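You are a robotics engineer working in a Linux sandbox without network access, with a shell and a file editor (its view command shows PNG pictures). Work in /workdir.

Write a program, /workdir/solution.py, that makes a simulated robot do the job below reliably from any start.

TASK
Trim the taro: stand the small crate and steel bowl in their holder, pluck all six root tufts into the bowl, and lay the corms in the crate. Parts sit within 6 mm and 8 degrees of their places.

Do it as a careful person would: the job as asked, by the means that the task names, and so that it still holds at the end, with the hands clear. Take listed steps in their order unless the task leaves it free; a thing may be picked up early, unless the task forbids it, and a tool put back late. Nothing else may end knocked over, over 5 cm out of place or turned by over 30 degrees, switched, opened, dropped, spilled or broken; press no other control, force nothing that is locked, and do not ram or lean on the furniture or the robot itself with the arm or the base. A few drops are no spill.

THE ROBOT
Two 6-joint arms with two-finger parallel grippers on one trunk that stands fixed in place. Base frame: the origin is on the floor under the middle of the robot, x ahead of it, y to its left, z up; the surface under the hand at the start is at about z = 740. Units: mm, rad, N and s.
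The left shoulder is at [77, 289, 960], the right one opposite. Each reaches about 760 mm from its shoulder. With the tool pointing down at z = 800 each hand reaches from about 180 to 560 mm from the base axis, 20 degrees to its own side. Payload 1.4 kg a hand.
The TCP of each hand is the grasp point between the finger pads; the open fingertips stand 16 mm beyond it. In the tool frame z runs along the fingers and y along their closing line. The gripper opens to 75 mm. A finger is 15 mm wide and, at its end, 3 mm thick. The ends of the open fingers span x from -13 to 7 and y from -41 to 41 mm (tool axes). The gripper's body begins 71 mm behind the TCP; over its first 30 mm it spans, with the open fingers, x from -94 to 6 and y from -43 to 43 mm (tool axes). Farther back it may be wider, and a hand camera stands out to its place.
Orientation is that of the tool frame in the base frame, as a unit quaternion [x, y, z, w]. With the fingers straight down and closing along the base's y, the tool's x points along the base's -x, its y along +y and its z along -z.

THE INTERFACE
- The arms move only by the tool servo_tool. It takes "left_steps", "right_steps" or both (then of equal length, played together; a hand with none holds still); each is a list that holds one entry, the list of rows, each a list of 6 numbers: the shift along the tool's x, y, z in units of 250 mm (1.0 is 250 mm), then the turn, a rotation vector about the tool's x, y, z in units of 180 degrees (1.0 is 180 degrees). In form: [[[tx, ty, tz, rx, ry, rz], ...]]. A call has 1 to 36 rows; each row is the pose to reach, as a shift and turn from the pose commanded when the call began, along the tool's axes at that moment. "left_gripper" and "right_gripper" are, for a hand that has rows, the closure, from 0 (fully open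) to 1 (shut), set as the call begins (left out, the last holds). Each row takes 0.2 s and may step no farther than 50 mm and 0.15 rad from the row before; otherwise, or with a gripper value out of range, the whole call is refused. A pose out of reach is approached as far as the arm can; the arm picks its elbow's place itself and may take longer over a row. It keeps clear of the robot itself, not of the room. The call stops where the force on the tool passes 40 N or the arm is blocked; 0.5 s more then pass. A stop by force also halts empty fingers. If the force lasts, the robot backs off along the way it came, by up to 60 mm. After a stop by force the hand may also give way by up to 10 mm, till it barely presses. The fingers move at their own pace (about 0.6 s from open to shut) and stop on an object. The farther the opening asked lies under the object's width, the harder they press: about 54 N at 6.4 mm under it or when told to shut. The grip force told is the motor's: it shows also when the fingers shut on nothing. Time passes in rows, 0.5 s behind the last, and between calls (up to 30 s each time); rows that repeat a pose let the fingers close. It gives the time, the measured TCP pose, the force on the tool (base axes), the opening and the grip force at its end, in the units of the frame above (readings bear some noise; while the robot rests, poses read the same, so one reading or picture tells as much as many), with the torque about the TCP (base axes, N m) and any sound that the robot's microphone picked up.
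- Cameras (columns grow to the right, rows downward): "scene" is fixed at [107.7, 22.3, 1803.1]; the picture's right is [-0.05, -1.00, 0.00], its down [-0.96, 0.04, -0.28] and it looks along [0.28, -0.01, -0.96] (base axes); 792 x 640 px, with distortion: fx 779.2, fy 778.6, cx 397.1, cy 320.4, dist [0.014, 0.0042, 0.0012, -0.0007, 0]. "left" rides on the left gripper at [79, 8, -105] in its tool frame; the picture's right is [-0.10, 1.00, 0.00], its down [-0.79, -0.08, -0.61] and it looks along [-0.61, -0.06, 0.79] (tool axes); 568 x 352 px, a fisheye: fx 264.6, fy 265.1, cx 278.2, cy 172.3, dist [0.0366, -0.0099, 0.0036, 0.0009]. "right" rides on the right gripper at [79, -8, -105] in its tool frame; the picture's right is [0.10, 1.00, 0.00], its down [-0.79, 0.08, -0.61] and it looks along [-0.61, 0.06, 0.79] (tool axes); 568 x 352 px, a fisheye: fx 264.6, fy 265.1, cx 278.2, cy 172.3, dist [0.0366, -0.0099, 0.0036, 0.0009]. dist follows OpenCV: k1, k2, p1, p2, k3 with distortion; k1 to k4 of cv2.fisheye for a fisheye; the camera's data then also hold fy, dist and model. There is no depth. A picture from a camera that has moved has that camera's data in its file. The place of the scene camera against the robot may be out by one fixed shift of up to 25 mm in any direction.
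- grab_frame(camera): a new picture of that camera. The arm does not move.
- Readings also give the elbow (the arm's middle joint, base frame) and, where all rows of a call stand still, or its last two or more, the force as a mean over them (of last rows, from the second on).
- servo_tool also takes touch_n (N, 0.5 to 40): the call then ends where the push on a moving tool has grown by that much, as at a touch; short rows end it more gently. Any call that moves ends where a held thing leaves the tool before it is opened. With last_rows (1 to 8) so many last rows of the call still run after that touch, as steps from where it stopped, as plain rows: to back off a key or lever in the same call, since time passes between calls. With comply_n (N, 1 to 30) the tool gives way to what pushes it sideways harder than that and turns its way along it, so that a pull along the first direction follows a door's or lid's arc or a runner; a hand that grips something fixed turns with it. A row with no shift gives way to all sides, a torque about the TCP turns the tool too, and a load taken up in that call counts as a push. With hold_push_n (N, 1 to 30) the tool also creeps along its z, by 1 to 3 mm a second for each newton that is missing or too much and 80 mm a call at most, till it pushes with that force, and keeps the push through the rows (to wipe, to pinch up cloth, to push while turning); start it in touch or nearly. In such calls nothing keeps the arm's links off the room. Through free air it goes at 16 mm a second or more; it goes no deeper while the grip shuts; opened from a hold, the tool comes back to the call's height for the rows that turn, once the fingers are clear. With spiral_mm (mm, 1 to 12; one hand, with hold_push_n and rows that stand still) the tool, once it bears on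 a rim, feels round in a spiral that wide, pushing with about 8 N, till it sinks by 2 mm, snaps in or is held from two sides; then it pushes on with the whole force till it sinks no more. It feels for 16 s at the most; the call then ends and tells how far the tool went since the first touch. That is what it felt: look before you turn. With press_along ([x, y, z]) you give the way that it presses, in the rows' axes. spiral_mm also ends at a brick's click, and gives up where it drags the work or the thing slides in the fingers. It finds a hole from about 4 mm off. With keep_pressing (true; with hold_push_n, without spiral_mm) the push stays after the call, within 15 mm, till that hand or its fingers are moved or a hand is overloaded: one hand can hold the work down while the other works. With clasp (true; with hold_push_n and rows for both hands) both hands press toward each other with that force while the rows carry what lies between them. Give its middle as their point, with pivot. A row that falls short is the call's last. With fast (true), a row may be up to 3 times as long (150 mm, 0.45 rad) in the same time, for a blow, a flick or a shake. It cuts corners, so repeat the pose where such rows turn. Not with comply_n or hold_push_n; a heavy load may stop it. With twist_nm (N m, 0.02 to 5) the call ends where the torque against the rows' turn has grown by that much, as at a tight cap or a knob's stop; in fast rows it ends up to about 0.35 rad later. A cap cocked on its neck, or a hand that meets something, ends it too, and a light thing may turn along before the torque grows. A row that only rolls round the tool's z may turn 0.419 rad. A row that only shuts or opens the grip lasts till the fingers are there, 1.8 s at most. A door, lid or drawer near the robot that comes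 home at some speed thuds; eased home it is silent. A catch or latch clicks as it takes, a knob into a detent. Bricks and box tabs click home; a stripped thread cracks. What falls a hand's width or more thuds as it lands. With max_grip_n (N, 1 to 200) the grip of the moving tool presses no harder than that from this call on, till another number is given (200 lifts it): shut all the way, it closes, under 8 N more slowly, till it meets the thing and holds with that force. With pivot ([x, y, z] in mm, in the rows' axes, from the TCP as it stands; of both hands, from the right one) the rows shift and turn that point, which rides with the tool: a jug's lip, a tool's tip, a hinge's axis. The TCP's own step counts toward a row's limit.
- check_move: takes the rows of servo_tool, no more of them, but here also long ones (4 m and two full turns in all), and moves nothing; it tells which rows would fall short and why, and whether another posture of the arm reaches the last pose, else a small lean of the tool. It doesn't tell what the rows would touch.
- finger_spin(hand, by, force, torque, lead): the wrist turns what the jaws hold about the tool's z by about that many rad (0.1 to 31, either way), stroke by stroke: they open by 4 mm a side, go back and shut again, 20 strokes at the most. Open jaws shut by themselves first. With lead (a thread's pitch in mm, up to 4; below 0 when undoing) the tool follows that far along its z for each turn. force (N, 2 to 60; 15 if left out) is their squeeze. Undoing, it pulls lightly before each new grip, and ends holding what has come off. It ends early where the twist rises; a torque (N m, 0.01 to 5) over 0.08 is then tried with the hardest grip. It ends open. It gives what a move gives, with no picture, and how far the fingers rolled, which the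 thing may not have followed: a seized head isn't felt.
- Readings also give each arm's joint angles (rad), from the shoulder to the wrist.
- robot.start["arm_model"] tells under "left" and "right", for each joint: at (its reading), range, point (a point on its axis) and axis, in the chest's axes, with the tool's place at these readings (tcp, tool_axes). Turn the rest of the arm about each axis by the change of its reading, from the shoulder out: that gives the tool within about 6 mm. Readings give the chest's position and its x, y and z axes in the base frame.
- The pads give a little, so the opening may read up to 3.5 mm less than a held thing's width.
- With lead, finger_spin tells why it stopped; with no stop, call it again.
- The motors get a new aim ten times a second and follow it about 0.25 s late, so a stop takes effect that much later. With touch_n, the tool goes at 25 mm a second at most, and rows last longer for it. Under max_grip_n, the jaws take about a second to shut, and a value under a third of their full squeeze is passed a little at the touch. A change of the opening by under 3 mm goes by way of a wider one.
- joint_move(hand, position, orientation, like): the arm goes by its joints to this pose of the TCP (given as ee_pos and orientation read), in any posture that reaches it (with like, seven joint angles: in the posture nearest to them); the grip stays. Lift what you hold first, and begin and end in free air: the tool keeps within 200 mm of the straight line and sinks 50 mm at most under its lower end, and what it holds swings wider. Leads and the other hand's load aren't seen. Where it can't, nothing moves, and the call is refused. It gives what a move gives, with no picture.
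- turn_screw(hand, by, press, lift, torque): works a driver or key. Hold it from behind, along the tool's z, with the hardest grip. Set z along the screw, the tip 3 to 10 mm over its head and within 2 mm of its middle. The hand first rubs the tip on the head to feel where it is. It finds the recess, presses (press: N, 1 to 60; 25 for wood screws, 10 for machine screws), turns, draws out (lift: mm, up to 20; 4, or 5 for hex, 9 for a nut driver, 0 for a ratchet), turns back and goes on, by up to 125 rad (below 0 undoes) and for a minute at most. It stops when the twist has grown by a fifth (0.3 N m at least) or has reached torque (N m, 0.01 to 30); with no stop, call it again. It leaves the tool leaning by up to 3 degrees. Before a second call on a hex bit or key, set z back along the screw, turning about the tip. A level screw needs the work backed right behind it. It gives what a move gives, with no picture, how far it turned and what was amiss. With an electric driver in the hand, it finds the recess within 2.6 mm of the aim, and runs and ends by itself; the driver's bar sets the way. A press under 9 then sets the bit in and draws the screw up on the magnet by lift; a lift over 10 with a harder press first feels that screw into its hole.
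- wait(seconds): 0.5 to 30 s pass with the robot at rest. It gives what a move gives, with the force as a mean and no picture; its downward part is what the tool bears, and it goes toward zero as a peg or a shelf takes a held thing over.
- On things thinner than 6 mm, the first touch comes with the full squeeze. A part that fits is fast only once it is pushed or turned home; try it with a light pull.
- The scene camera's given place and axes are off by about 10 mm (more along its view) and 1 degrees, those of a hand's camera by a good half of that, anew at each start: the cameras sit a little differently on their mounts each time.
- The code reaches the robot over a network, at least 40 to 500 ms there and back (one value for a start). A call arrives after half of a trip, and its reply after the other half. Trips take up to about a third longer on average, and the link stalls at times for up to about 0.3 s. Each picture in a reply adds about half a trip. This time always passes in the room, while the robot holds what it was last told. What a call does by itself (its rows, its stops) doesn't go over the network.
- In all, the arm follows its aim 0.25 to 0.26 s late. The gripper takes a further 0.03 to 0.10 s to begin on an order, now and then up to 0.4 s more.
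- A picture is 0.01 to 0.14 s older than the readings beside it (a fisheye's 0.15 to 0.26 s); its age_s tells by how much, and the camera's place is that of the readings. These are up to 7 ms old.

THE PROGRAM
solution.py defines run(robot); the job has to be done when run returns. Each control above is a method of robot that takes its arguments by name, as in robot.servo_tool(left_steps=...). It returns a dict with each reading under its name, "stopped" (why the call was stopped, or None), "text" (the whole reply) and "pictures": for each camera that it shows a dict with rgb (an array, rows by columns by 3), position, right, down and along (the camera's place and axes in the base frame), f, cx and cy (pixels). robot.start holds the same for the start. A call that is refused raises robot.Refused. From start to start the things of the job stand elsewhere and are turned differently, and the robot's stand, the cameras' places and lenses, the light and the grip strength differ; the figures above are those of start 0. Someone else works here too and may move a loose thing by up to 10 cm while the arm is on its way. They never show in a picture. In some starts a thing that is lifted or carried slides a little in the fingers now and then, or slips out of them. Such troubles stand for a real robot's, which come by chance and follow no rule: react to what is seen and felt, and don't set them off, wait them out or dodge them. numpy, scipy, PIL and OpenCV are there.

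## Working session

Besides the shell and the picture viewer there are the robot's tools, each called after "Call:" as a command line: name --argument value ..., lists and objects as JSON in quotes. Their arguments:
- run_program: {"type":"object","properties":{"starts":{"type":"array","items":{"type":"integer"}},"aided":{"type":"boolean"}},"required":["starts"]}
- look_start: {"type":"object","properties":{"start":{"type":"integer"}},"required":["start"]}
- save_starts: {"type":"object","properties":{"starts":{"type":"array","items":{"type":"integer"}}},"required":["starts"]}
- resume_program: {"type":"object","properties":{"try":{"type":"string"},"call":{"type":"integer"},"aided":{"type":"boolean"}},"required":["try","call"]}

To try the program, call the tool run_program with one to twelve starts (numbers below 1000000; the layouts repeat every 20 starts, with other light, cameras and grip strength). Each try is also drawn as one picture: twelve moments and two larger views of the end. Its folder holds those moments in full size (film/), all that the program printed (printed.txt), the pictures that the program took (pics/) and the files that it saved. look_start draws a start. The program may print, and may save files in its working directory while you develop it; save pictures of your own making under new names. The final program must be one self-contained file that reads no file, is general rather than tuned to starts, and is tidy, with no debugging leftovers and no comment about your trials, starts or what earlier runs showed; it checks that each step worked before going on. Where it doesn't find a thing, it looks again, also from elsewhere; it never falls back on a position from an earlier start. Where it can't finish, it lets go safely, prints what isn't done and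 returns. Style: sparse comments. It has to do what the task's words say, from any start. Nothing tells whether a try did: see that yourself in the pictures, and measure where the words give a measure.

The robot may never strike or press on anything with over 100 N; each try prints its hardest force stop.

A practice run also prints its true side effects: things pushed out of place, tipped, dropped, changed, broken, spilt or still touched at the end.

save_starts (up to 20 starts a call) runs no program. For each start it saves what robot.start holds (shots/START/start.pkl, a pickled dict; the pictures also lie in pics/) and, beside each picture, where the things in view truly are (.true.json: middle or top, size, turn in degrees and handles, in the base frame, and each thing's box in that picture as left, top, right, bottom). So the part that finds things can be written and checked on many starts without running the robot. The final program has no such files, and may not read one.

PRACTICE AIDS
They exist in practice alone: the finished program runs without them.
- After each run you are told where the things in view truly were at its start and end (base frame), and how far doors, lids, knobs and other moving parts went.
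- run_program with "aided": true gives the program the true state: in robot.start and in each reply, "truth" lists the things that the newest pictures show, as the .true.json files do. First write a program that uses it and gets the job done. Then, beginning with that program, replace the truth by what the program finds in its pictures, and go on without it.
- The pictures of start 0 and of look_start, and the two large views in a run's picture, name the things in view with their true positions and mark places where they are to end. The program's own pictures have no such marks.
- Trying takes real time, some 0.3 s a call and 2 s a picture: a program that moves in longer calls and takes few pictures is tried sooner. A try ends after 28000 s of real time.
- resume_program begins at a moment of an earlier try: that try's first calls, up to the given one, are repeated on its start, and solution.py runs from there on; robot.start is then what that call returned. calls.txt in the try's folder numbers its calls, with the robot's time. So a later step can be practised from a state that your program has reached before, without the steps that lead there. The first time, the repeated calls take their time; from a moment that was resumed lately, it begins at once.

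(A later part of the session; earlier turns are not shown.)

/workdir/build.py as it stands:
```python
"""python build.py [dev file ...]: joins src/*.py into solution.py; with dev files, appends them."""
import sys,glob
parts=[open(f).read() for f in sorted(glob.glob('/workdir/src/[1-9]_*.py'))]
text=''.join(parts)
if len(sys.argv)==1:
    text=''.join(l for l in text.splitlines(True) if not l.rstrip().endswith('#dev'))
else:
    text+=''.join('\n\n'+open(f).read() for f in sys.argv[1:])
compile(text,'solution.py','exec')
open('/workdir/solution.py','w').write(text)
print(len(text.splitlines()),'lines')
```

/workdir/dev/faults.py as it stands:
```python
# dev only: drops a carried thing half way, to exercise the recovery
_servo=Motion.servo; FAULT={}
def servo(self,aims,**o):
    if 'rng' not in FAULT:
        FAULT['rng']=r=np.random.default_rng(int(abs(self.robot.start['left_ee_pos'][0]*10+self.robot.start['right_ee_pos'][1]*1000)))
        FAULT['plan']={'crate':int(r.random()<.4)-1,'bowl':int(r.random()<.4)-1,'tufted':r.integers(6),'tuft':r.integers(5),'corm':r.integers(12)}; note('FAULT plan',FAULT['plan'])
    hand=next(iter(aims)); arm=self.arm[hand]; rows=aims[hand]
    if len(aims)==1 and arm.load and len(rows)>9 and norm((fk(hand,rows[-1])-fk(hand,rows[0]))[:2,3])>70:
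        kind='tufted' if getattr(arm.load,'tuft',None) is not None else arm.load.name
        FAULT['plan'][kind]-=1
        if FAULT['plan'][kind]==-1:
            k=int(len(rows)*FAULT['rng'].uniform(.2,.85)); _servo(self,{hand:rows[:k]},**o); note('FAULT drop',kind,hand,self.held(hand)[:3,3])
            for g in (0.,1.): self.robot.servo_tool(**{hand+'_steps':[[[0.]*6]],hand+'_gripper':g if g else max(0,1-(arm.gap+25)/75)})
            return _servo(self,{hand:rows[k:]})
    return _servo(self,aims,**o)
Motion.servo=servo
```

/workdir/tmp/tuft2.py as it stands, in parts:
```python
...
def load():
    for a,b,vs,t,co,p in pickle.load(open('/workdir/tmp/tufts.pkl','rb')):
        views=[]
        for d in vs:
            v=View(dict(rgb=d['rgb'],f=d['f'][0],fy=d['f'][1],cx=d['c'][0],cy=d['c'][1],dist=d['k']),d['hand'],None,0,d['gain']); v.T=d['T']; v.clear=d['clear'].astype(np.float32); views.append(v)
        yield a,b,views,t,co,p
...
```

Call:
run_program --starts '[30,31,33,34,35,36,37,38]' --aided true

```text
start 30: the program ran to its end; ended at 1747 s after 716 calls; force stops 2, the hardest at 42 N; side effects: none; picture: runs/012_start30/film.png
truly, at the start (base frame, mm): small crate middle [657.0, 372.0, 777.0], turned -84.0 degrees; steel bowl middle [627.0, -356.0, 771.0], turned -158.0 degrees; taro corm middle [519.0, 198.0, 761.0], turned -15.0 degrees; root tuft middle [520.0, 209.0, 796.0], turned -15.0 degrees; taro corm middle [427.0, 54.0, 760.0], turned 15.0 degrees; root tuft middle [429.0, 43.0, 791.0], turned 15.0 degrees; taro corm middle [450.0, -28.0, 759.0], turned 2.0 degrees; root tuft middle [449.0, -27.0, 793.0], turned 2.0 degrees; taro corm middle [491.0, -109.0, 758.0], turned -9.0 degrees; root tuft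 middle [482.0, -119.0, 786.0], turned -9.0 degrees; taro corm middle [437.0, -396.0, 760.0], turned 148.0 degrees; root tuft middle [442.0, -394.0, 794.0], turned 148.0 degrees; taro corm middle [435.0, -225.0, 759.0], turned 45.0 degrees; root tuft middle [424.0, -215.0, 789.0], turned 45.0 degrees
truly, at the end (base frame, mm): small crate middle [618.0, 13.0, 781.0], turned -90.0 degrees; steel bowl middle [618.0, -196.0, 775.0], turned -138.0 degrees; taro corm middle [657.0, 68.0, 769.0], turned -154.0 degrees; root tuft middle [619.0, -166.0, 760.0], turned -171.0 degrees; taro corm middle [436.0, 36.0, 760.0], turned -76.0 degrees; root tuft middle [651.0, -191.0, 760.0], turned 1.0 degrees; taro corm middle [448.0, -114.0, 761.0], turned -127.0 degrees; root tuft middle [603.0, -222.0, 761.0], turned -159.0 degrees; taro corm middle [439.0, -45.0, 760.0], turned 91.0 degrees; root tuft middle [616.0, -193.0, 760.0], turned -15.0 degrees; taro corm middle [652.0, -6.0, 769.0], turned 79.0 degrees; root tuft middle [642.0, -220.0, 760.0], turned 136.0 degrees; taro corm middle [488.0, 115.0, 759.0], turned -174.0 degrees; root tuft middle [474.0, -43.0, 753.0], turned -91.0 degrees; leaflet middle [887.0, -85.0, 873.0], turned -87.0 degrees
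tion, another exception occurred:

Traceback (most recent call last):
  File "solution.py", line 2035, in run
    job.work(); job.finish(); print("; ".join(job.left_to_do()) or "Done.")
    ~~~~~~~~^^
  File "solution.py", line 1958, in work
    note('SETBACK',setback) #dev
    ~~~~^^^^^^^^^^^^^^^^^^^
  File "solution.py", line 1985, in note
    if len(NOW)>2+13: raise RuntimeError('too many setbacks')
                      ^^^^^^^^^^^^^^^^^^^^^^^^^^^^^^^^^^^^^^^
RuntimeError: too many setbacks

start 31: the program ran to its end; ended at 1310 s after 588 calls; force stops 0; side effects: none; picture: runs/012_start31/film.png
truly, at the start (base frame, mm): small crate middle [380.0, 252.0, 777.0], turned -103.0 degrees; steel bowl middle [526.0, -451.0, 771.0], turned 137.0 degrees; taro corm middle [384.0, 76.0, 761.0], turned 0.0 degrees; root tuft middle [383.0, 87.0, 796.0], turned 0.0 degrees; taro corm middle [277.0, -46.0, 760.0], turned 15.0 degrees; root tuft middle [279.0, -57.0, 791.0], turned 15.0 degrees; taro corm middle [300.0, -128.0, 759.0], turned 2.0 degrees; root tuft middle [299.0, -127.0, 793.0], turned 2.0 degrees; taro corm middle [283.0, -205.0, 758.0], turned -32.0 degrees; root tuft middle [271.0, -211.0, 786.0], turned -32.0 degrees; taro corm middle [254.0, -284.0, 760.0], turned 0.0 degrees; root tuft middle [250.0, -288.0, 794.0], turned 0.0 degrees; taro corm middle [347.0, -375.0, 759.0], turned -12.0 degrees; root tuft middle [350.0, -361.0, 789.0], turned -12.0 degrees; leaflet middle [710.0, -89.0, 873.0], turned -103.0 degrees
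truly, at the end (base frame, mm): small crate middle [471.0, -90.0, 781.0], turned -89.0 degrees; steel bowl middle [470.0, -295.0, 775.0], turned 125.0 degrees; taro corm middle [298.0, 148.0, 760.0], turned 153.0 degrees; root tuft middle [456.0, -300.0, 760.0], turned -177.0 degrees; taro corm middle [290.0, 38.0, 760.0], turned 38.0 degrees; root tuft middle [507.0, -293.0, 760.0], turned -12.0 degrees; taro corm middle [292.0, -77.0, 760.0], turned 106.0 degrees; root tuft middle [511.0, -60.0, 761.0], turned -122.0 degrees; taro corm middle [402.0, 107.0, 759.0], turned 53.0 degrees; root tuft middle [462.0, -270.0, 760.0], turned 170.0 degrees; taro corm middle [294.0, -185.0, 760.0], turned 134.0 degrees; root tuft middle [483.0, -324.0, 760.0], turned -47.0 degrees; taro corm middle [380.0, 217.0, 759.0], turned -117.0 degrees; root tuft middle [490.0, -270.0, 761.0], turned 56.0 degrees; leaflet middle [710.0, -89.0, 873.0], turned -103.0 degrees
tion, another exception occurred:

Traceback (most recent call last):
  File "solution.py", line 2035, in run
    job.work(); job.finish(); print("; ".join(job.left_to_do()) or "Done.")
    ~~~~~~~~^^
  File "solution.py", line 1958, in work
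    note('SETBACK',setback) #dev
    ~~~~^^^^^^^^^^^^^^^^^^^
  File "solution.py", line 1985, in note
    if len(NOW)>2+13: raise RuntimeError('too many setbacks')
                      ^^^^^^^^^^^^^^^^^^^^^^^^^^^^^^^^^^^^^^^
RuntimeError: too many setbacks

start 33: the program ran to its end; ended at 1467 s after 555 calls; force stops 0; side effects: none; picture: runs/012_start33/film.png
truly, at the start (base frame, mm): small crate middle [487.0, 381.0, 777.0], turned 115.0 degrees; steel bowl middle [502.0, -532.0, 771.0], turned -103.0 degrees; taro corm middle [470.0, 156.0, 761.0], turned -4.0 degrees; root tuft middle [469.0, 167.0, 796.0], turned -4.0 degrees; taro corm middle [327.0, 54.0, 760.0], turned 15.0 degrees; root tuft middle [329.0, 43.0, 791.0], turned 15.0 degrees; taro corm middle [350.0, -28.0, 759.0], turned 2.0 degrees; root tuft middle [349.0, -27.0, 793.0], turned 2.0 degrees; taro corm middle [402.0, -215.0, 758.0], turned 0.0 degrees; root tuft middle [395.0, -227.0, 786.0], turned 0.0 degrees; taro corm middle [510.0, -326.0, 760.0], turned 21.0 degrees; root tuft middle [508.0, -331.0, 794.0], turned 21.0 degrees; taro corm middle [322.0, -305.0, 759.0], turned 17.0 degrees; root tuft middle [318.0, -291.0, 789.0], turned 17.0 degrees
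truly, at the end (base frame, mm): small crate middle [520.0, 9.0, 781.0], turned 90.0 degrees; steel bowl middle [520.0, -195.0, 775.0], turned -84.0 degrees; taro corm middle [548.0, 68.0, 771.0], turned 72.0 degrees; root tuft middle [541.0, -219.0, 760.0], turned -145.0 degrees; taro corm middle [493.0, -61.0, 769.0], turned 5.0 degrees; root tuft middle [501.0, -185.0, 760.0], turned -4.0 degrees; taro corm middle [495.0, 80.0, 769.0], turned -163.0 degrees; root tuft middle [555.0, -191.0, 761.0], turned 3.0 degrees; taro corm middle [492.0, 12.0, 768.0], turned -149.0 degrees; root tuft middle [514.0, -162.0, 760.0], turned 167.0 degrees; taro corm middle [553.0, -59.0, 769.0], turned -53.0 degrees; root tuft middle [544.0, -166.0, 760.0], turned -110.0 degrees; taro corm middle [548.0, 9.0, 768.0], turned 119.0 degrees; root tuft middle [499.0, -211.0, 764.0], turned -156.0 degrees
Done.

start 34: the program ran to its end; ended at 1393 s after 535 calls; force stops 0; side effects: none; picture: runs/012_start34/film.png
truly, at the start (base frame, mm): small crate middle [485.0, 322.0, 777.0], turned -167.0 degrees; steel bowl middle [554.0, -432.0, 771.0], turned -7.0 degrees; taro corm middle [473.0, 150.0, 761.0], turned -4.0 degrees; root tuft middle [473.0, 161.0, 796.0], turned -4.0 degrees; taro corm middle [377.0, 54.0, 760.0], turned 15.0 degrees; root tuft middle [379.0, 43.0, 791.0], turned 15.0 degrees; taro corm middle [400.0, -28.0, 759.0], turned 2.0 degrees; root tuft middle [399.0, -27.0, 793.0], turned 2.0 degrees; taro corm middle [350.0, -104.0, 758.0], turned -24.0 degrees; root tuft middle [339.0, -112.0, 786.0], turned -24.0 degrees; taro corm middle [503.0, -301.0, 760.0], turned 33.0 degrees; root tuft middle [503.0, -307.0,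 794.0], turned 33.0 degrees; taro corm middle [396.0, -284.0, 759.0], turned 52.0 degrees; root tuft middle [385.0, -275.0, 789.0], turned 52.0 degrees
truly, at the end (base frame, mm): small crate middle [566.0, 7.0, 781.0], turned 90.0 degrees; steel bowl middle [569.0, -195.0, 775.0], turned 14.0 degrees; taro corm middle [600.0, -50.0, 769.0], turned -85.0 degrees; root tuft middle [555.0, -203.0, 760.0], turned -140.0 degrees; taro corm middle [536.0, 82.0, 769.0], turned 10.0 degrees; root tuft middle [548.0, -165.0, 760.0], turned -61.0 degrees; taro corm middle [546.0, -59.0, 769.0], turned 160.0 degrees; root tuft middle [605.0, -191.0, 761.0], turned 14.0 degrees; taro corm middle [548.0, 6.0, 770.0], turned -5.0 degrees; root tuft middle [583.0, -204.0, 759.0], turned -71.0 degrees; taro corm middle [598.0, 8.0, 770.0], turned -85.0 degrees; root tuft middle [571.0, -226.0, 760.0], turned -87.0 degrees; taro corm middle [602.0, 69.0, 769.0], turned 90.0 degrees; root tuft middle [594.0, -167.0, 761.0], turned 28.0 degrees
Done.

start 35: the program ran to its end; ended at 1510 s after 653 calls; force stops 0; side effects: trim corm on the floor; trim tuft on the floor; picture: runs/012_start35/film.png
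truly, at the start (base frame, mm): small crate middle [449.0, 298.0, 777.0], turned 81.0 degrees; steel bowl middle [476.0, -452.0, 771.0], turned 99.0 degrees; taro corm middle [263.0, 157.0, 761.0], turned -5.0 degrees; root tuft middle [263.0, 168.0, 796.0], turned -5.0 degrees; taro corm middle [277.0, 54.0, 760.0], turned 15.0 degrees; root tuft middle [279.0, 43.0, 791.0], turned 15.0 degrees; taro corm middle [300.0, -28.0, 759.0], turned 2.0 degrees; root tuft middle [299.0, -27.0, 793.0], turned 2.0 degrees; taro corm middle [348.0, -166.0, 758.0], turned -33.0 degrees; root tuft middle [336.0, -172.0, 786.0], turned -33.0 degrees; taro corm middle [295.0, -402.0, 760.0], turned 63.0 degrees; root tuft middle [297.0, -408.0, 794.0], turned 63.0 degrees; taro corm middle [405.0, -296.0, 759.0], turned -1.0 degrees; root tuft middle [405.0, -281.0, 789.0], turned -1.0 degrees
truly, at the end (base frame, mm): small crate middle [469.0, 12.0, 781.0], turned 90.0 degrees; steel bowl middle [470.0, -196.0, 775.0], turned 136.0 degrees; taro corm middle [504.0, -61.0, 769.0], turned 85.0 degrees; root tuft middle [438.0, -215.0, 761.0], turned -33.0 degrees; taro corm middle [439.0, 6.0, 769.0], turned 165.0 degrees; root tuft middle [501.0, -213.0, 760.0], turned -50.0 degrees; taro corm middle [438.0, -61.0, 769.0], turned 85.0 degrees; root tuft middle [476.0, -167.0, 761.0], turned 148.0 degrees; taro corm middle [502.0, 77.0, 768.0], turned -113.0 degrees; root tuft middle [448.0, -186.0, 760.0], turned -68.0 degrees; taro corm middle [500.0, 5.0, 769.0], turned -97.0 degrees; root tuft middle [504.0, -182.0, 760.0], turned 66.0 degrees
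5 tufts are seen in the bowl; 5 corms are seen in the crate

start 36: the program ran to its end; ended at 1461 s after 609 calls; force stops 1, the hardest at 40 N; side effects: none; picture: runs/012_start36/film.png
truly, at the start (base frame, mm): small crate middle [510.0, 470.0, 777.0], turned -8.0 degrees; steel bowl middle [485.0, -331.0, 771.0], turned -168.0 degrees; taro corm middle [462.0, 268.0, 761.0], turned -41.0 degrees; root tuft middle [469.0, 277.0, 796.0], turned -41.0 degrees; taro corm middle [377.0, 154.0, 760.0], turned 15.0 degrees; root tuft middle [379.0, 143.0, 791.0], turned 15.0 degrees; taro corm middle [400.0, 72.0, 759.0], turned 2.0 degrees; root tuft middle [399.0, 73.0, 793.0], turned 2.0 degrees; taro corm middle [438.0, -18.0, 758.0], turned -21.0 degrees; root tuft middle [427.0, -27.0, 786.0], turned -21.0 degrees; taro corm middle [374.0, -94.0, 760.0], turned 2.0 degrees; root tuft middle [371.0, -98.0, 794.0], turned 2.0 degrees; taro corm middle [401.0, -183.0, 759.0], turned 33.0 degrees; root tuft middle [393.0, -171.0, 789.0], turned 33.0 degrees
truly, at the end (base frame, mm): small crate middle [568.0, 111.0, 781.0], turned -90.0 degrees; steel bowl middle [569.0, -94.0, 775.0], turned -120.0 degrees; taro corm middle [395.0, 228.0, 760.0], turned -116.0 degrees; root tuft middle [573.0, -119.0, 761.0], turned 111.0 degrees; taro corm middle [390.0, 101.0, 760.0], turned 41.0 degrees; root tuft middle [604.0, -108.0, 761.0], turned -66.0 degrees; taro corm middle [466.0, 328.0, 759.0], turned 163.0 degrees; root tuft middle [567.0, -67.0, 761.0], turned 108.0 degrees; taro corm middle [394.0, -2.0, 759.0], turned 96.0 degrees; root tuft middle [593.0, -84.0, 760.0], turned 147.0 degrees; taro corm middle [391.0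, -86.0, 760.0], turned 70.0 degrees; root tuft middle [557.0, -92.0, 760.0], turned 23.0 degrees; taro corm middle [435.0, 80.0, 759.0], turned -82.0 degrees; root tuft middle [495.0, -140.0, 756.0], turned -68.0 degrees; leaflet middle [803.0, 127.0, 873.0], turned -89.0 degrees
tion, another exception occurred:

Traceback (most recent call last):
  File "solution.py", line 2035, in run
    job.work(); job.finish(); print("; ".join(job.left_to_do()) or "Done.")
    ~~~~~~~~^^
  File "solution.py", line 1958, in work
    note('SETBACK',setback) #dev
    ~~~~^^^^^^^^^^^^^^^^^^^
  File "solution.py", line 1985, in note
    if len(NOW)>2+13: raise RuntimeError('too many setbacks')
                      ^^^^^^^^^^^^^^^^^^^^^^^^^^^^^^^^^^^^^^^
RuntimeError: too many setbacks

start 37: the program ran to its end; ended at 1528 s after 652 calls; force stops 1, the hardest at 40 N; side effects: none; picture: runs/012_start37/film.png
truly, at the start (base frame, mm): small crate middle [668.0, 341.0, 777.0], turned -180.0 degrees; steel bowl middle [562.0, -443.0, 771.0], turned -164.0 degrees; taro corm middle [422.0, 152.0, 761.0], turned -40.0 degrees; root tuft middle [428.0, 161.0, 796.0], turned -40.0 degrees; taro corm middle [427.0, 54.0, 760.0], turned 15.0 degrees; root tuft middle [429.0, 43.0, 791.0], turned 15.0 degrees; taro corm middle [450.0, -28.0, 759.0], turned 2.0 degrees; root tuft middle [449.0, -27.0, 793.0], turned 2.0 degrees; taro corm middle [458.0, -198.0, 758.0], turned 0.0 degrees; root tuft middle [451.0, -210.0, 786.0], turned 0.0 degrees; taro corm middle [554.0, -291.0, 760.0], turned 15.0 degrees; root tuft middle [552.0, -299.0, 793.0], turned 15.0 degrees; taro corm middle [414.0, -318.0, 759.0], turned 5.0 degrees; root tuft middle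 [413.0, -304.0, 789.0], turned 5.0 degrees
truly, at the end (base frame, mm): small crate middle [616.0, 11.0, 781.0], turned 90.0 degrees; steel bowl middle [619.0, -196.0, 775.0], turned -127.0 degrees; taro corm middle [653.0, -66.0, 769.0], turned -11.0 degrees; root tuft middle [644.0, -199.0, 761.0], turned -84.0 degrees; taro corm middle [583.0, 73.0, 769.0], turned 4.0 degrees; root tuft middle [632.0, -175.0, 760.0], turned -22.0 degrees; taro corm middle [577.0, -61.0, 768.0], turned -41.0 degrees; root tuft middle [602.0, -223.0, 761.0], turned -17.0 degrees; taro corm middle [593.0, 16.0, 766.0], turned 139.0 degrees; root tuft middle [607.0, -174.0, 759.0], turned -150.0 degrees; taro corm middle [659.0, 68.0, 769.0], turned -46.0 degrees; root tuft middle [628.0, -234.0, 761.0], turned 87.0 degrees; taro corm middle [638.0, 24.0, 768.0], turned -77.0 degrees; root tuft middle [619.0, -199.0, 761.0], turned 11.0 degrees
Done.

start 38: the program ran to its end; ended at 1165 s after 503 calls; force stops 0; side effects: none; picture: runs/012_start38/film.png
truly, at the start (base frame, mm): small crate middle [457.0, 263.0, 777.0], turned -132.0 degrees; steel bowl middle [488.0, -427.0, 771.0], turned 89.0 degrees; taro corm middle [318.0, 55.0, 761.0], turned 2.0 degrees; root tuft middle [316.0, 66.0, 796.0], turned 2.0 degrees; taro corm middle [327.0, -46.0, 760.0], turned 15.0 degrees; root tuft middle [329.0, -57.0, 791.0], turned 15.0 degrees; taro corm middle [350.0, -128.0, 759.0], turned 2.0 degrees; root tuft middle [349.0, -127.0, 793.0], turned 2.0 degrees; taro corm middle [309.0, -258.0, 758.0], turned -17.0 degrees; root tuft middle [298.0, -267.0, 786.0], turned -17.0 degrees; taro corm middle [349.0, -522.0, 760.0], turned 38.0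 degrees; root tuft middle [349.0, -527.0, 794.0], turned 38.0 degrees; taro corm middle [312.0, -416.0, 759.0], turned 36.0 degrees; root tuft middle [304.0, -405.0, 789.0], turned 36.0 degrees
truly, at the end (base frame, mm): small crate middle [518.0, -92.0, 781.0], turned 90.0 degrees; steel bowl middle [524.0, -316.0, 787.0], turned 98.0 degrees; taro corm middle [318.0, 55.0, 761.0], turned 2.0 degrees; root tuft middle [316.0, 66.0, 796.0], turned 2.0 degrees; taro corm middle [327.0, -46.0, 760.0], turned 15.0 degrees; root tuft middle [329.0, -57.0, 791.0], turned 15.0 degrees; taro corm middle [350.0, -128.0, 759.0], turned 2.0 degrees; root tuft middle [349.0, -127.0, 793.0], turned 2.0 degrees; taro corm middle [309.0, -258.0, 758.0], turned -17.0 degrees; root tuft middle [298.0, -267.0, 786.0], turned -17.0 degrees; taro corm middle [349.0, -522.0, 760.0], turned 38.0 degrees; root tuft middle [349.0, -527.0, 794.0], turned 38.0 degrees; taro corm middle [312.0, -416.0, 759.0], turned 36.0 degrees; root tuft middle [304.0, -405.0, 789.0], turned 36.0 degrees
tion, another exception occurred:

Traceback (most recent call last):
  File "solution.py", line 2035, in run
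    job.work(); job.finish(); print("; ".join(job.left_to_do()) or "Done.")
    ~~~~~~~~^^
  File "solution.py", line 1958, in work
    note('SETBACK',setback) #dev
    ~~~~^^^^^^^^^^^^^^^^^^^
  File "solution.py", line 1985, in note
    if len(NOW)>2+13: raise RuntimeError('too many setbacks')
                      ^^^^^^^^^^^^^^^^^^^^^^^^^^^^^^^^^^^^^^^
RuntimeError: too many setbacks
```

```bash
cd /workdir; for s in 30 31 36 38; do echo == $s; grep "SETBACK \|FAULT drop" runs/012_start$s/dev.txt | cut -c1-100 | head -19; done
```

```text
== 30
[80 192s] FAULT drop bowl right [ 623.07 -351.01  785.42]
[83 198s] SETBACK the bowl slipped from the right hand
[141 340s] FAULT drop tufted right [471.52  74.26 877.23]
[144 348s] SETBACK the corm slipped from the right hand
[236 588s] SETBACK the corm is not where it was
[263 654s] SETBACK stopped in row 4 (right hand): the force on the tool passed its limit at 41 N (th
[292 726s] SETBACK something keeps the fingers from the corm
[317 786s] SETBACK stopped in row 5 (right hand): the force on the tool passed its limit at 42 N (th
[346 853s] SETBACK something keeps the fingers from the corm
[375 926s] SETBACK something keeps the fingers from the corm
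[404 988s] SETBACK no free pose to bring the hands together at
[447 1086s] FAULT drop tuft right [485.9  -44.54 873.58]
[450 1092s] SETBACK the tuft slipped from the right hand
[487 1182s] SETBACK the tuft came off before the corm was held
[539 1311s] SETBACK something keeps the fingers from the corm
[634 1551s] SETBACK no free pose to grip the tuft at
[713 1742s] FAULT drop corm left [490.66 114.24 887.3 ]
[716 1747s] SETBACK the corm slipped from the left hand
== 31
[52 124s] FAULT drop crate left [389.42 253.03 841.01]
[55 131s] SETBACK the crate slipped from the left hand
[112 230s] FAULT drop bowl right [ 515.7  -352.35  789.19]
[115 235s] SETBACK the bowl slipped from the right hand
[149 309s] SETBACK the bowl is not in sight
[178 370s] SETBACK the bowl has shifted in the fingers
[269 574s] FAULT drop tufted right [391.33 117.95 780.72]
[272 579s] SETBACK the corm slipped from the right hand
[308 665s] FAULT drop tuft right [420.33  -7.22 883.92]
[311 672s] SETBACK the tuft slipped from the right hand
[455 1017s] SETBACK no free pose to grip the tuft at
[474 1057s] SETBACK no free pose to grip the tuft at
[493 1100s] SETBACK no free pose to grip the tuft at
[512 1145s] SETBACK no free pose to grip the tuft at
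[531 1184s] SETBACK no free pose to grip the tuft at
[550 1227s] SETBACK no free pose to grip the tuft at
[569 1268s] SETBACK no free pose to grip the tuft at
[588 1310s] SETBACK no free pose to grip the tuft at
== 36
[51 135s] FAULT drop crate left [584.91 280.34 850.33]
[54 140s] SETBACK the crate slipped from the left hand
[72 177s] SETBACK the crate is not where it was
[183 415s] SETBACK the tuft does not come off
[333 779s] FAULT drop tufted right [483.1  -61.77 876.48]
[336 784s] SETBACK the corm slipped from the right hand
[359 839s] SETBACK the corm is not where it was
[391 922s] SETBACK stopped in row 4 (right hand): the force on the tool passed its limit at 40 N (th
[422 992s] SETBACK the tuft came off before the corm was held
[423 997s] FAULT drop tuft right [ 476.95 -115.2   839.66]
[426 1002s] SETBACK the tuft slipped from the right hand
[512 1232s] SETBACK no free pose to grip the tuft at
[531 1276s] SETBACK no free pose to grip the tuft at
[550 1321s] SETBACK no free pose to grip the tuft at
[569 1366s] SETBACK no free pose to grip the tuft at
[590 1417s] SETBACK no free pose to grip the tuft at
[609 1460s] SETBACK no free pose to grip the tuft at
== 38
[82 198s] FAULT drop bowl right [ 523.14 -318.41  787.2 ]
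[85 202s] SETBACK the bowl slipped from the right hand
[119 282s] SETBACK the bowl is not in sight
[151 354s] SETBACK the bowl is not in sight
[183 428s] SETBACK the bowl is not in sight
[215 501s] SETBACK the bowl is not in sight
[247 573s] SETBACK the bowl is not in sight
[279 645s] SETBACK the bowl is not in sight
[311 718s] SETBACK the bowl is not in sight
[343 792s] SETBACK the bowl is not in sight
[375 867s] SETBACK the bowl is not in sight
[407 936s] SETBACK the bowl is not in sight
[439 1012s] SETBACK the bowl is not in sight
[471 1088s] SETBACK the bowl is not in sight
[503 1165s] SETBACK the bowl is not in sight
```

```bash
cd /workdir && for s in 33 34 35 37; do echo == $s; grep "SETBACK \|FAULT drop" runs/012_start$s/dev.txt | cut -c1-100 | head -14; done
```

```text
== 33
[49 145s] FAULT drop crate left [539.77 108.66 855.04]
[52 151s] SETBACK the crate slipped from the left hand
[70 194s] SETBACK the crate is not where it was
[127 322s] FAULT drop bowl right [ 544.98 -346.06  840.77]
[130 328s] SETBACK the bowl slipped from the right hand
[261 682s] FAULT drop corm left [365.12 129.65 836.71]
[264 689s] SETBACK the corm slipped from the left hand
[297 777s] FAULT drop tuft right [457.87 -32.81 858.85]
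[300 783s] SETBACK the tuft slipped from the right hand
[368 983s] FAULT drop tufted right [328.3   90.43 913.25]
[371 988s] SETBACK the corm slipped from the right hand
== 34
[50 142s] FAULT drop crate left [568.68 111.29 849.78]
[53 148s] SETBACK the crate slipped from the left hand
[110 273s] FAULT drop bowl right [ 573.76 -288.36  844.83]
[113 278s] SETBACK the bowl slipped from the right hand
[226 572s] FAULT drop tufted right [ 309.38 -124.43  809.42]
[229 578s] SETBACK the corm slipped from the right hand
[295 758s] FAULT drop tuft right [ 518.26 -223.02  877.03]
[298 762s] SETBACK the tuft slipped from the right hand
[422 1103s] FAULT drop corm left [486.39 211.29 864.61]
[425 1109s] SETBACK the corm slipped from the left hand
== 35
[49 122s] FAULT drop crate left [453.65 288.26 791.66]
[52 128s] SETBACK the crate slipped from the left hand
[259 587s] FAULT drop tufted right [ 205.83 -113.28  881.39]
[262 592s] SETBACK the corm slipped from the right hand
[314 724s] FAULT drop tuft right [ 498.23 -104.06  878.98]
[317 730s] SETBACK the tuft slipped from the right hand
[360 833s] SETBACK a tuft is missing
[417 971s] SETBACK a tuft is missing
[476 1101s] SETBACK a tuft is missing
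== 37
[44 114s] SETBACK the crate is not where it was
[98 224s] FAULT drop bowl right [ 568.6  -436.59  841.29]
[101 230s] SETBACK the bowl slipped from the right hand
[168 385s] FAULT drop tuft right [456.13 -17.63 890.14]
[171 392s] SETBACK the tuft slipped from the right hand
[259 612s] FAULT drop tufted right [ 406.85 -201.07  852.04]
[262 620s] SETBACK the corm slipped from the right hand
[305 712s] SETBACK stopped in row 4 (right hand): the arm was blocked (hand on something outside); t
[338 786s] SETBACK the corm does not hang where it should
[347 807s] SETBACK the corm is not where it was
[394 927s] FAULT drop corm left [448.72 265.67 846.89]
[397 931s] SETBACK the corm slipped from the left hand
[465 1100s] SETBACK stopped in row 6 (right hand): the force on the tool passed its limit at 40 N (t
```

```bash
cd /workdir && cat > tmp/gaps.py <<'E'
import pickle,glob,numpy as np
for f in sorted(glob.glob('/workdir/runs/0*/log.pkl')):
    n=f.split('/')[-2]
    if n<'007' or n[:3]=='012': continue
    L=pickle.load(open(f,'rb'))['log']; last={'left':75,'right':75}; cmd={'left':0,'right':0}; ev=[]
    for i,(name,kw,rep) in enumerate(L):
        if name!='servo_tool': continue
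        for h in last:
            g=rep[h+'_finger_gap']
            if h+'_gripper' in kw: cmd[h]=kw[h+'_gripper']
            elif cmd[h]>.99 and abs(g-last[h])>1.2: ev.append('%d %s %.1f>%.1f'%(i+1,h[0],last[h],g))
            last[h]=g
    if ev: print(n,ev[:6])
E
python tmp/gaps.py
```

```text
007_start10 ['510 l 46.8>45.5']
008_start3 ['240 l 40.3>38.9']
008_start4 ['241 l 43.8>42.5']
008_start8 ['104 l 43.2>40.6', '227 l 41.6>40.3']
009_start15 ['431 r 39.1>57.1']
009_start8 ['910 l 44.2>41.9']
010_start13 ['219 l 39.6>38.4']
010_start17 ['107 l 45.6>40.3', '135 l 44.5>38.5', '194 l 37.1>35.8']
010_start19 ['255 l 44.2>42.3']
010_start4 ['138 l 44.4>40.0', '195 l 38.4>36.5', '224 l 43.8>42.4']
011_start20 ['338 l 42.6>40.5']
011_start21 ['126 l 45.6>40.0', '215 l 37.8>36.5']
011_start22 ['257 l 41.3>39.8']
011_start27 ['121 l 42.2>40.0', '208 l 38.1>36.8', '270 l 46.1>41.9']
011_start29 ['144 l 44.1>40.7', '171 l 42.6>39.5']
011_start6 ['125 l 42.6>39.7']
```

```bash
cd /workdir && awk -F'[][ ]' '$2>=230 && $2<=405' runs/012_start30/dev.txt | grep -v "vessel\|survey\|STEP\|STOP\|refit corm 2" | cut -c1-150 | head -70
```

```text
[230 572s]   lay left cost 15.2 [-156.  -76.   21.] lean 26
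[232 583s]     settle 2.9 -> 2.9 in 0
[236 588s]   refit corm 1 share 0.06 [ 1.47 -1.65  0.  ]
[236 588s] SETBACK the corm is not where it was
[257 640s]   refit corm 1 share 0.72 [ 1.77 -1.23  0.01]
[257 640s]   tuft score 0.45
[257 640s]     truth err corm [ 6.2 -1.6 -2.9] yaw 5 tilt 109 tuft [ 1.2 10.6 33.2] yaw 5 tilt 109
[259 647s]   refit corm 1 share 0.82 [-0.54  3.98  0.1 ]
[259 647s]   tuft score 0.83
[259 647s]     truth err corm [ 6.   1.  -2.3] yaw 11 tilt 109 tuft [ -0.7  -0.9 -13.1] yaw 11 tilt 109
[263 654s] SETBACK stopped in row 4 (right hand): the force on the tool passed its limit at 41 N (the readings are from after the stop); the commanded
[285 713s]   refit corm 1 share 0.88 [-0.96 -3.03  0.02]
[285 713s]   tuft score 0.68
[285 713s]     truth err corm [ 2.3 -4.3 -1. ] yaw -4 tilt 68 tuft [-0.4 -3.9 -1.5] yaw -4 tilt 68
[287 718s]   refit corm 1 share 0.88 [-0.11  1.43  0.1 ]
[287 718s]   tuft score 0.65
[287 718s]     truth err corm [ 3.1 -2.3 -2.1] yaw -4 tilt 73 tuft [-0.9 -0.9 -2.8] yaw -4 tilt 73
[292 726s]     settle 10.9 -> 6.5 in 4
[292 726s] SETBACK something keeps the fingers from the corm
[313 774s]   refit corm 1 share 0.75 [ 0.63 -0.22  0.01]
[313 774s]   tuft score 0.58
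[313 774s]     truth err corm [ 5.8 -0.8 -2.4] yaw 6 tilt 109 tuft [-4.3 11.2 29.9] yaw 6 tilt 109
[315 782s]   refit corm 1 share 0.72 [-1.31  3.3   0.24]
[315 782s]   tuft score 0.88
[315 782s]     truth err corm [ 3.3 -0.9 -1.9] yaw 9 tilt 109 tuft [ 5.1  6.3 -9.7] yaw 9 tilt 109
[317 786s] SETBACK stopped in row 5 (right hand): the force on the tool passed its limit at 42 N (the readings are from after the stop); the commanded
[338 840s]   refit corm 1 share 0.82 [-2.06 -1.29 -0.03]
[338 840s]   tuft score 0.82
[338 840s]     truth err corm [ 4.8 -0.7 -3.2] yaw 11 tilt 109 tuft [ 6.3 -0.5 15. ] yaw 11 tilt 109
[340 843s]   refit corm 1 share 0.76 [-0.28  1.87  0.14]
[340 843s]   tuft score 0.86
[340 843s]     truth err corm [ 3.4 -0.8 -2.8] yaw 13 tilt 109 tuft [ -2.1   1.7 -11.9] yaw 13 tilt 109
[346 853s]     settle 10.2 -> 7.1 in 4
[346 853s] SETBACK something keeps the fingers from the corm
[368 913s]   refit corm 1 share 0.78 [-1.63 -1.35  0.11]
[368 913s]   tuft score 0.39
[368 913s]     truth err corm [ 1.4 -0.7 -1.5] yaw 1 tilt 108 tuft [-22.2  -8.7  35. ] yaw 0 tilt 108
[370 917s]   refit corm 1 share 0.85 [1.59 0.59 0.13]
[370 917s]   tuft score 0.70
[370 917s]     truth err corm [ 2.3 -0.5 -1.7] yaw -0 tilt 108 tuft [ 1.6  0.3 -2.9] yaw -1 tilt 108
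[375 926s]     settle 14.1 -> 10.5 in 4
[375 926s] SETBACK something keeps the fingers from the corm
[396 972s]   refit corm 1 share 0.72 [-0.07 -2.12  0.01]
[396 972s]   tuft score 0.58
[396 972s]     truth err corm [ 7.1 -1.7 -3.1] yaw 9 tilt 109 tuft [-3.   9.3 28.7] yaw 9 tilt 109
[398 978s]   refit corm 1 share 0.74 [-2.37  2.89  0.03]
[398 978s]   tuft score 0.79
[398 978s]     truth err corm [ 5.  -1.  -2.4] yaw 8 tilt 109 tuft [0.8 1.1 3.9] yaw 8 tilt 109
[402 985s]     settle 1.8 -> 1.2 in 2
[403 986s]   shut right corm 25.2
[404 988s] SETBACK no free pose to bring the hands together at
[404 988s]   lay right cost 10.7 [-178.  -54.   21.] lean 17
[405 993s]     settle 1.6 -> 1.6 in 0
```

```bash
cd /workdir; wc -l src/*.py dev/*.py
```

```text
   235 src/1_kin.py
   426 src/2_view.py
   207 src/3_world.py
   231 src/4_find.py
   250 src/5_move.py
   626 src/6_job.py
    91 dev/exp3.py
    26 dev/fake.py
    16 dev/faults.py
    60 dev/log.py
  2168 total
```

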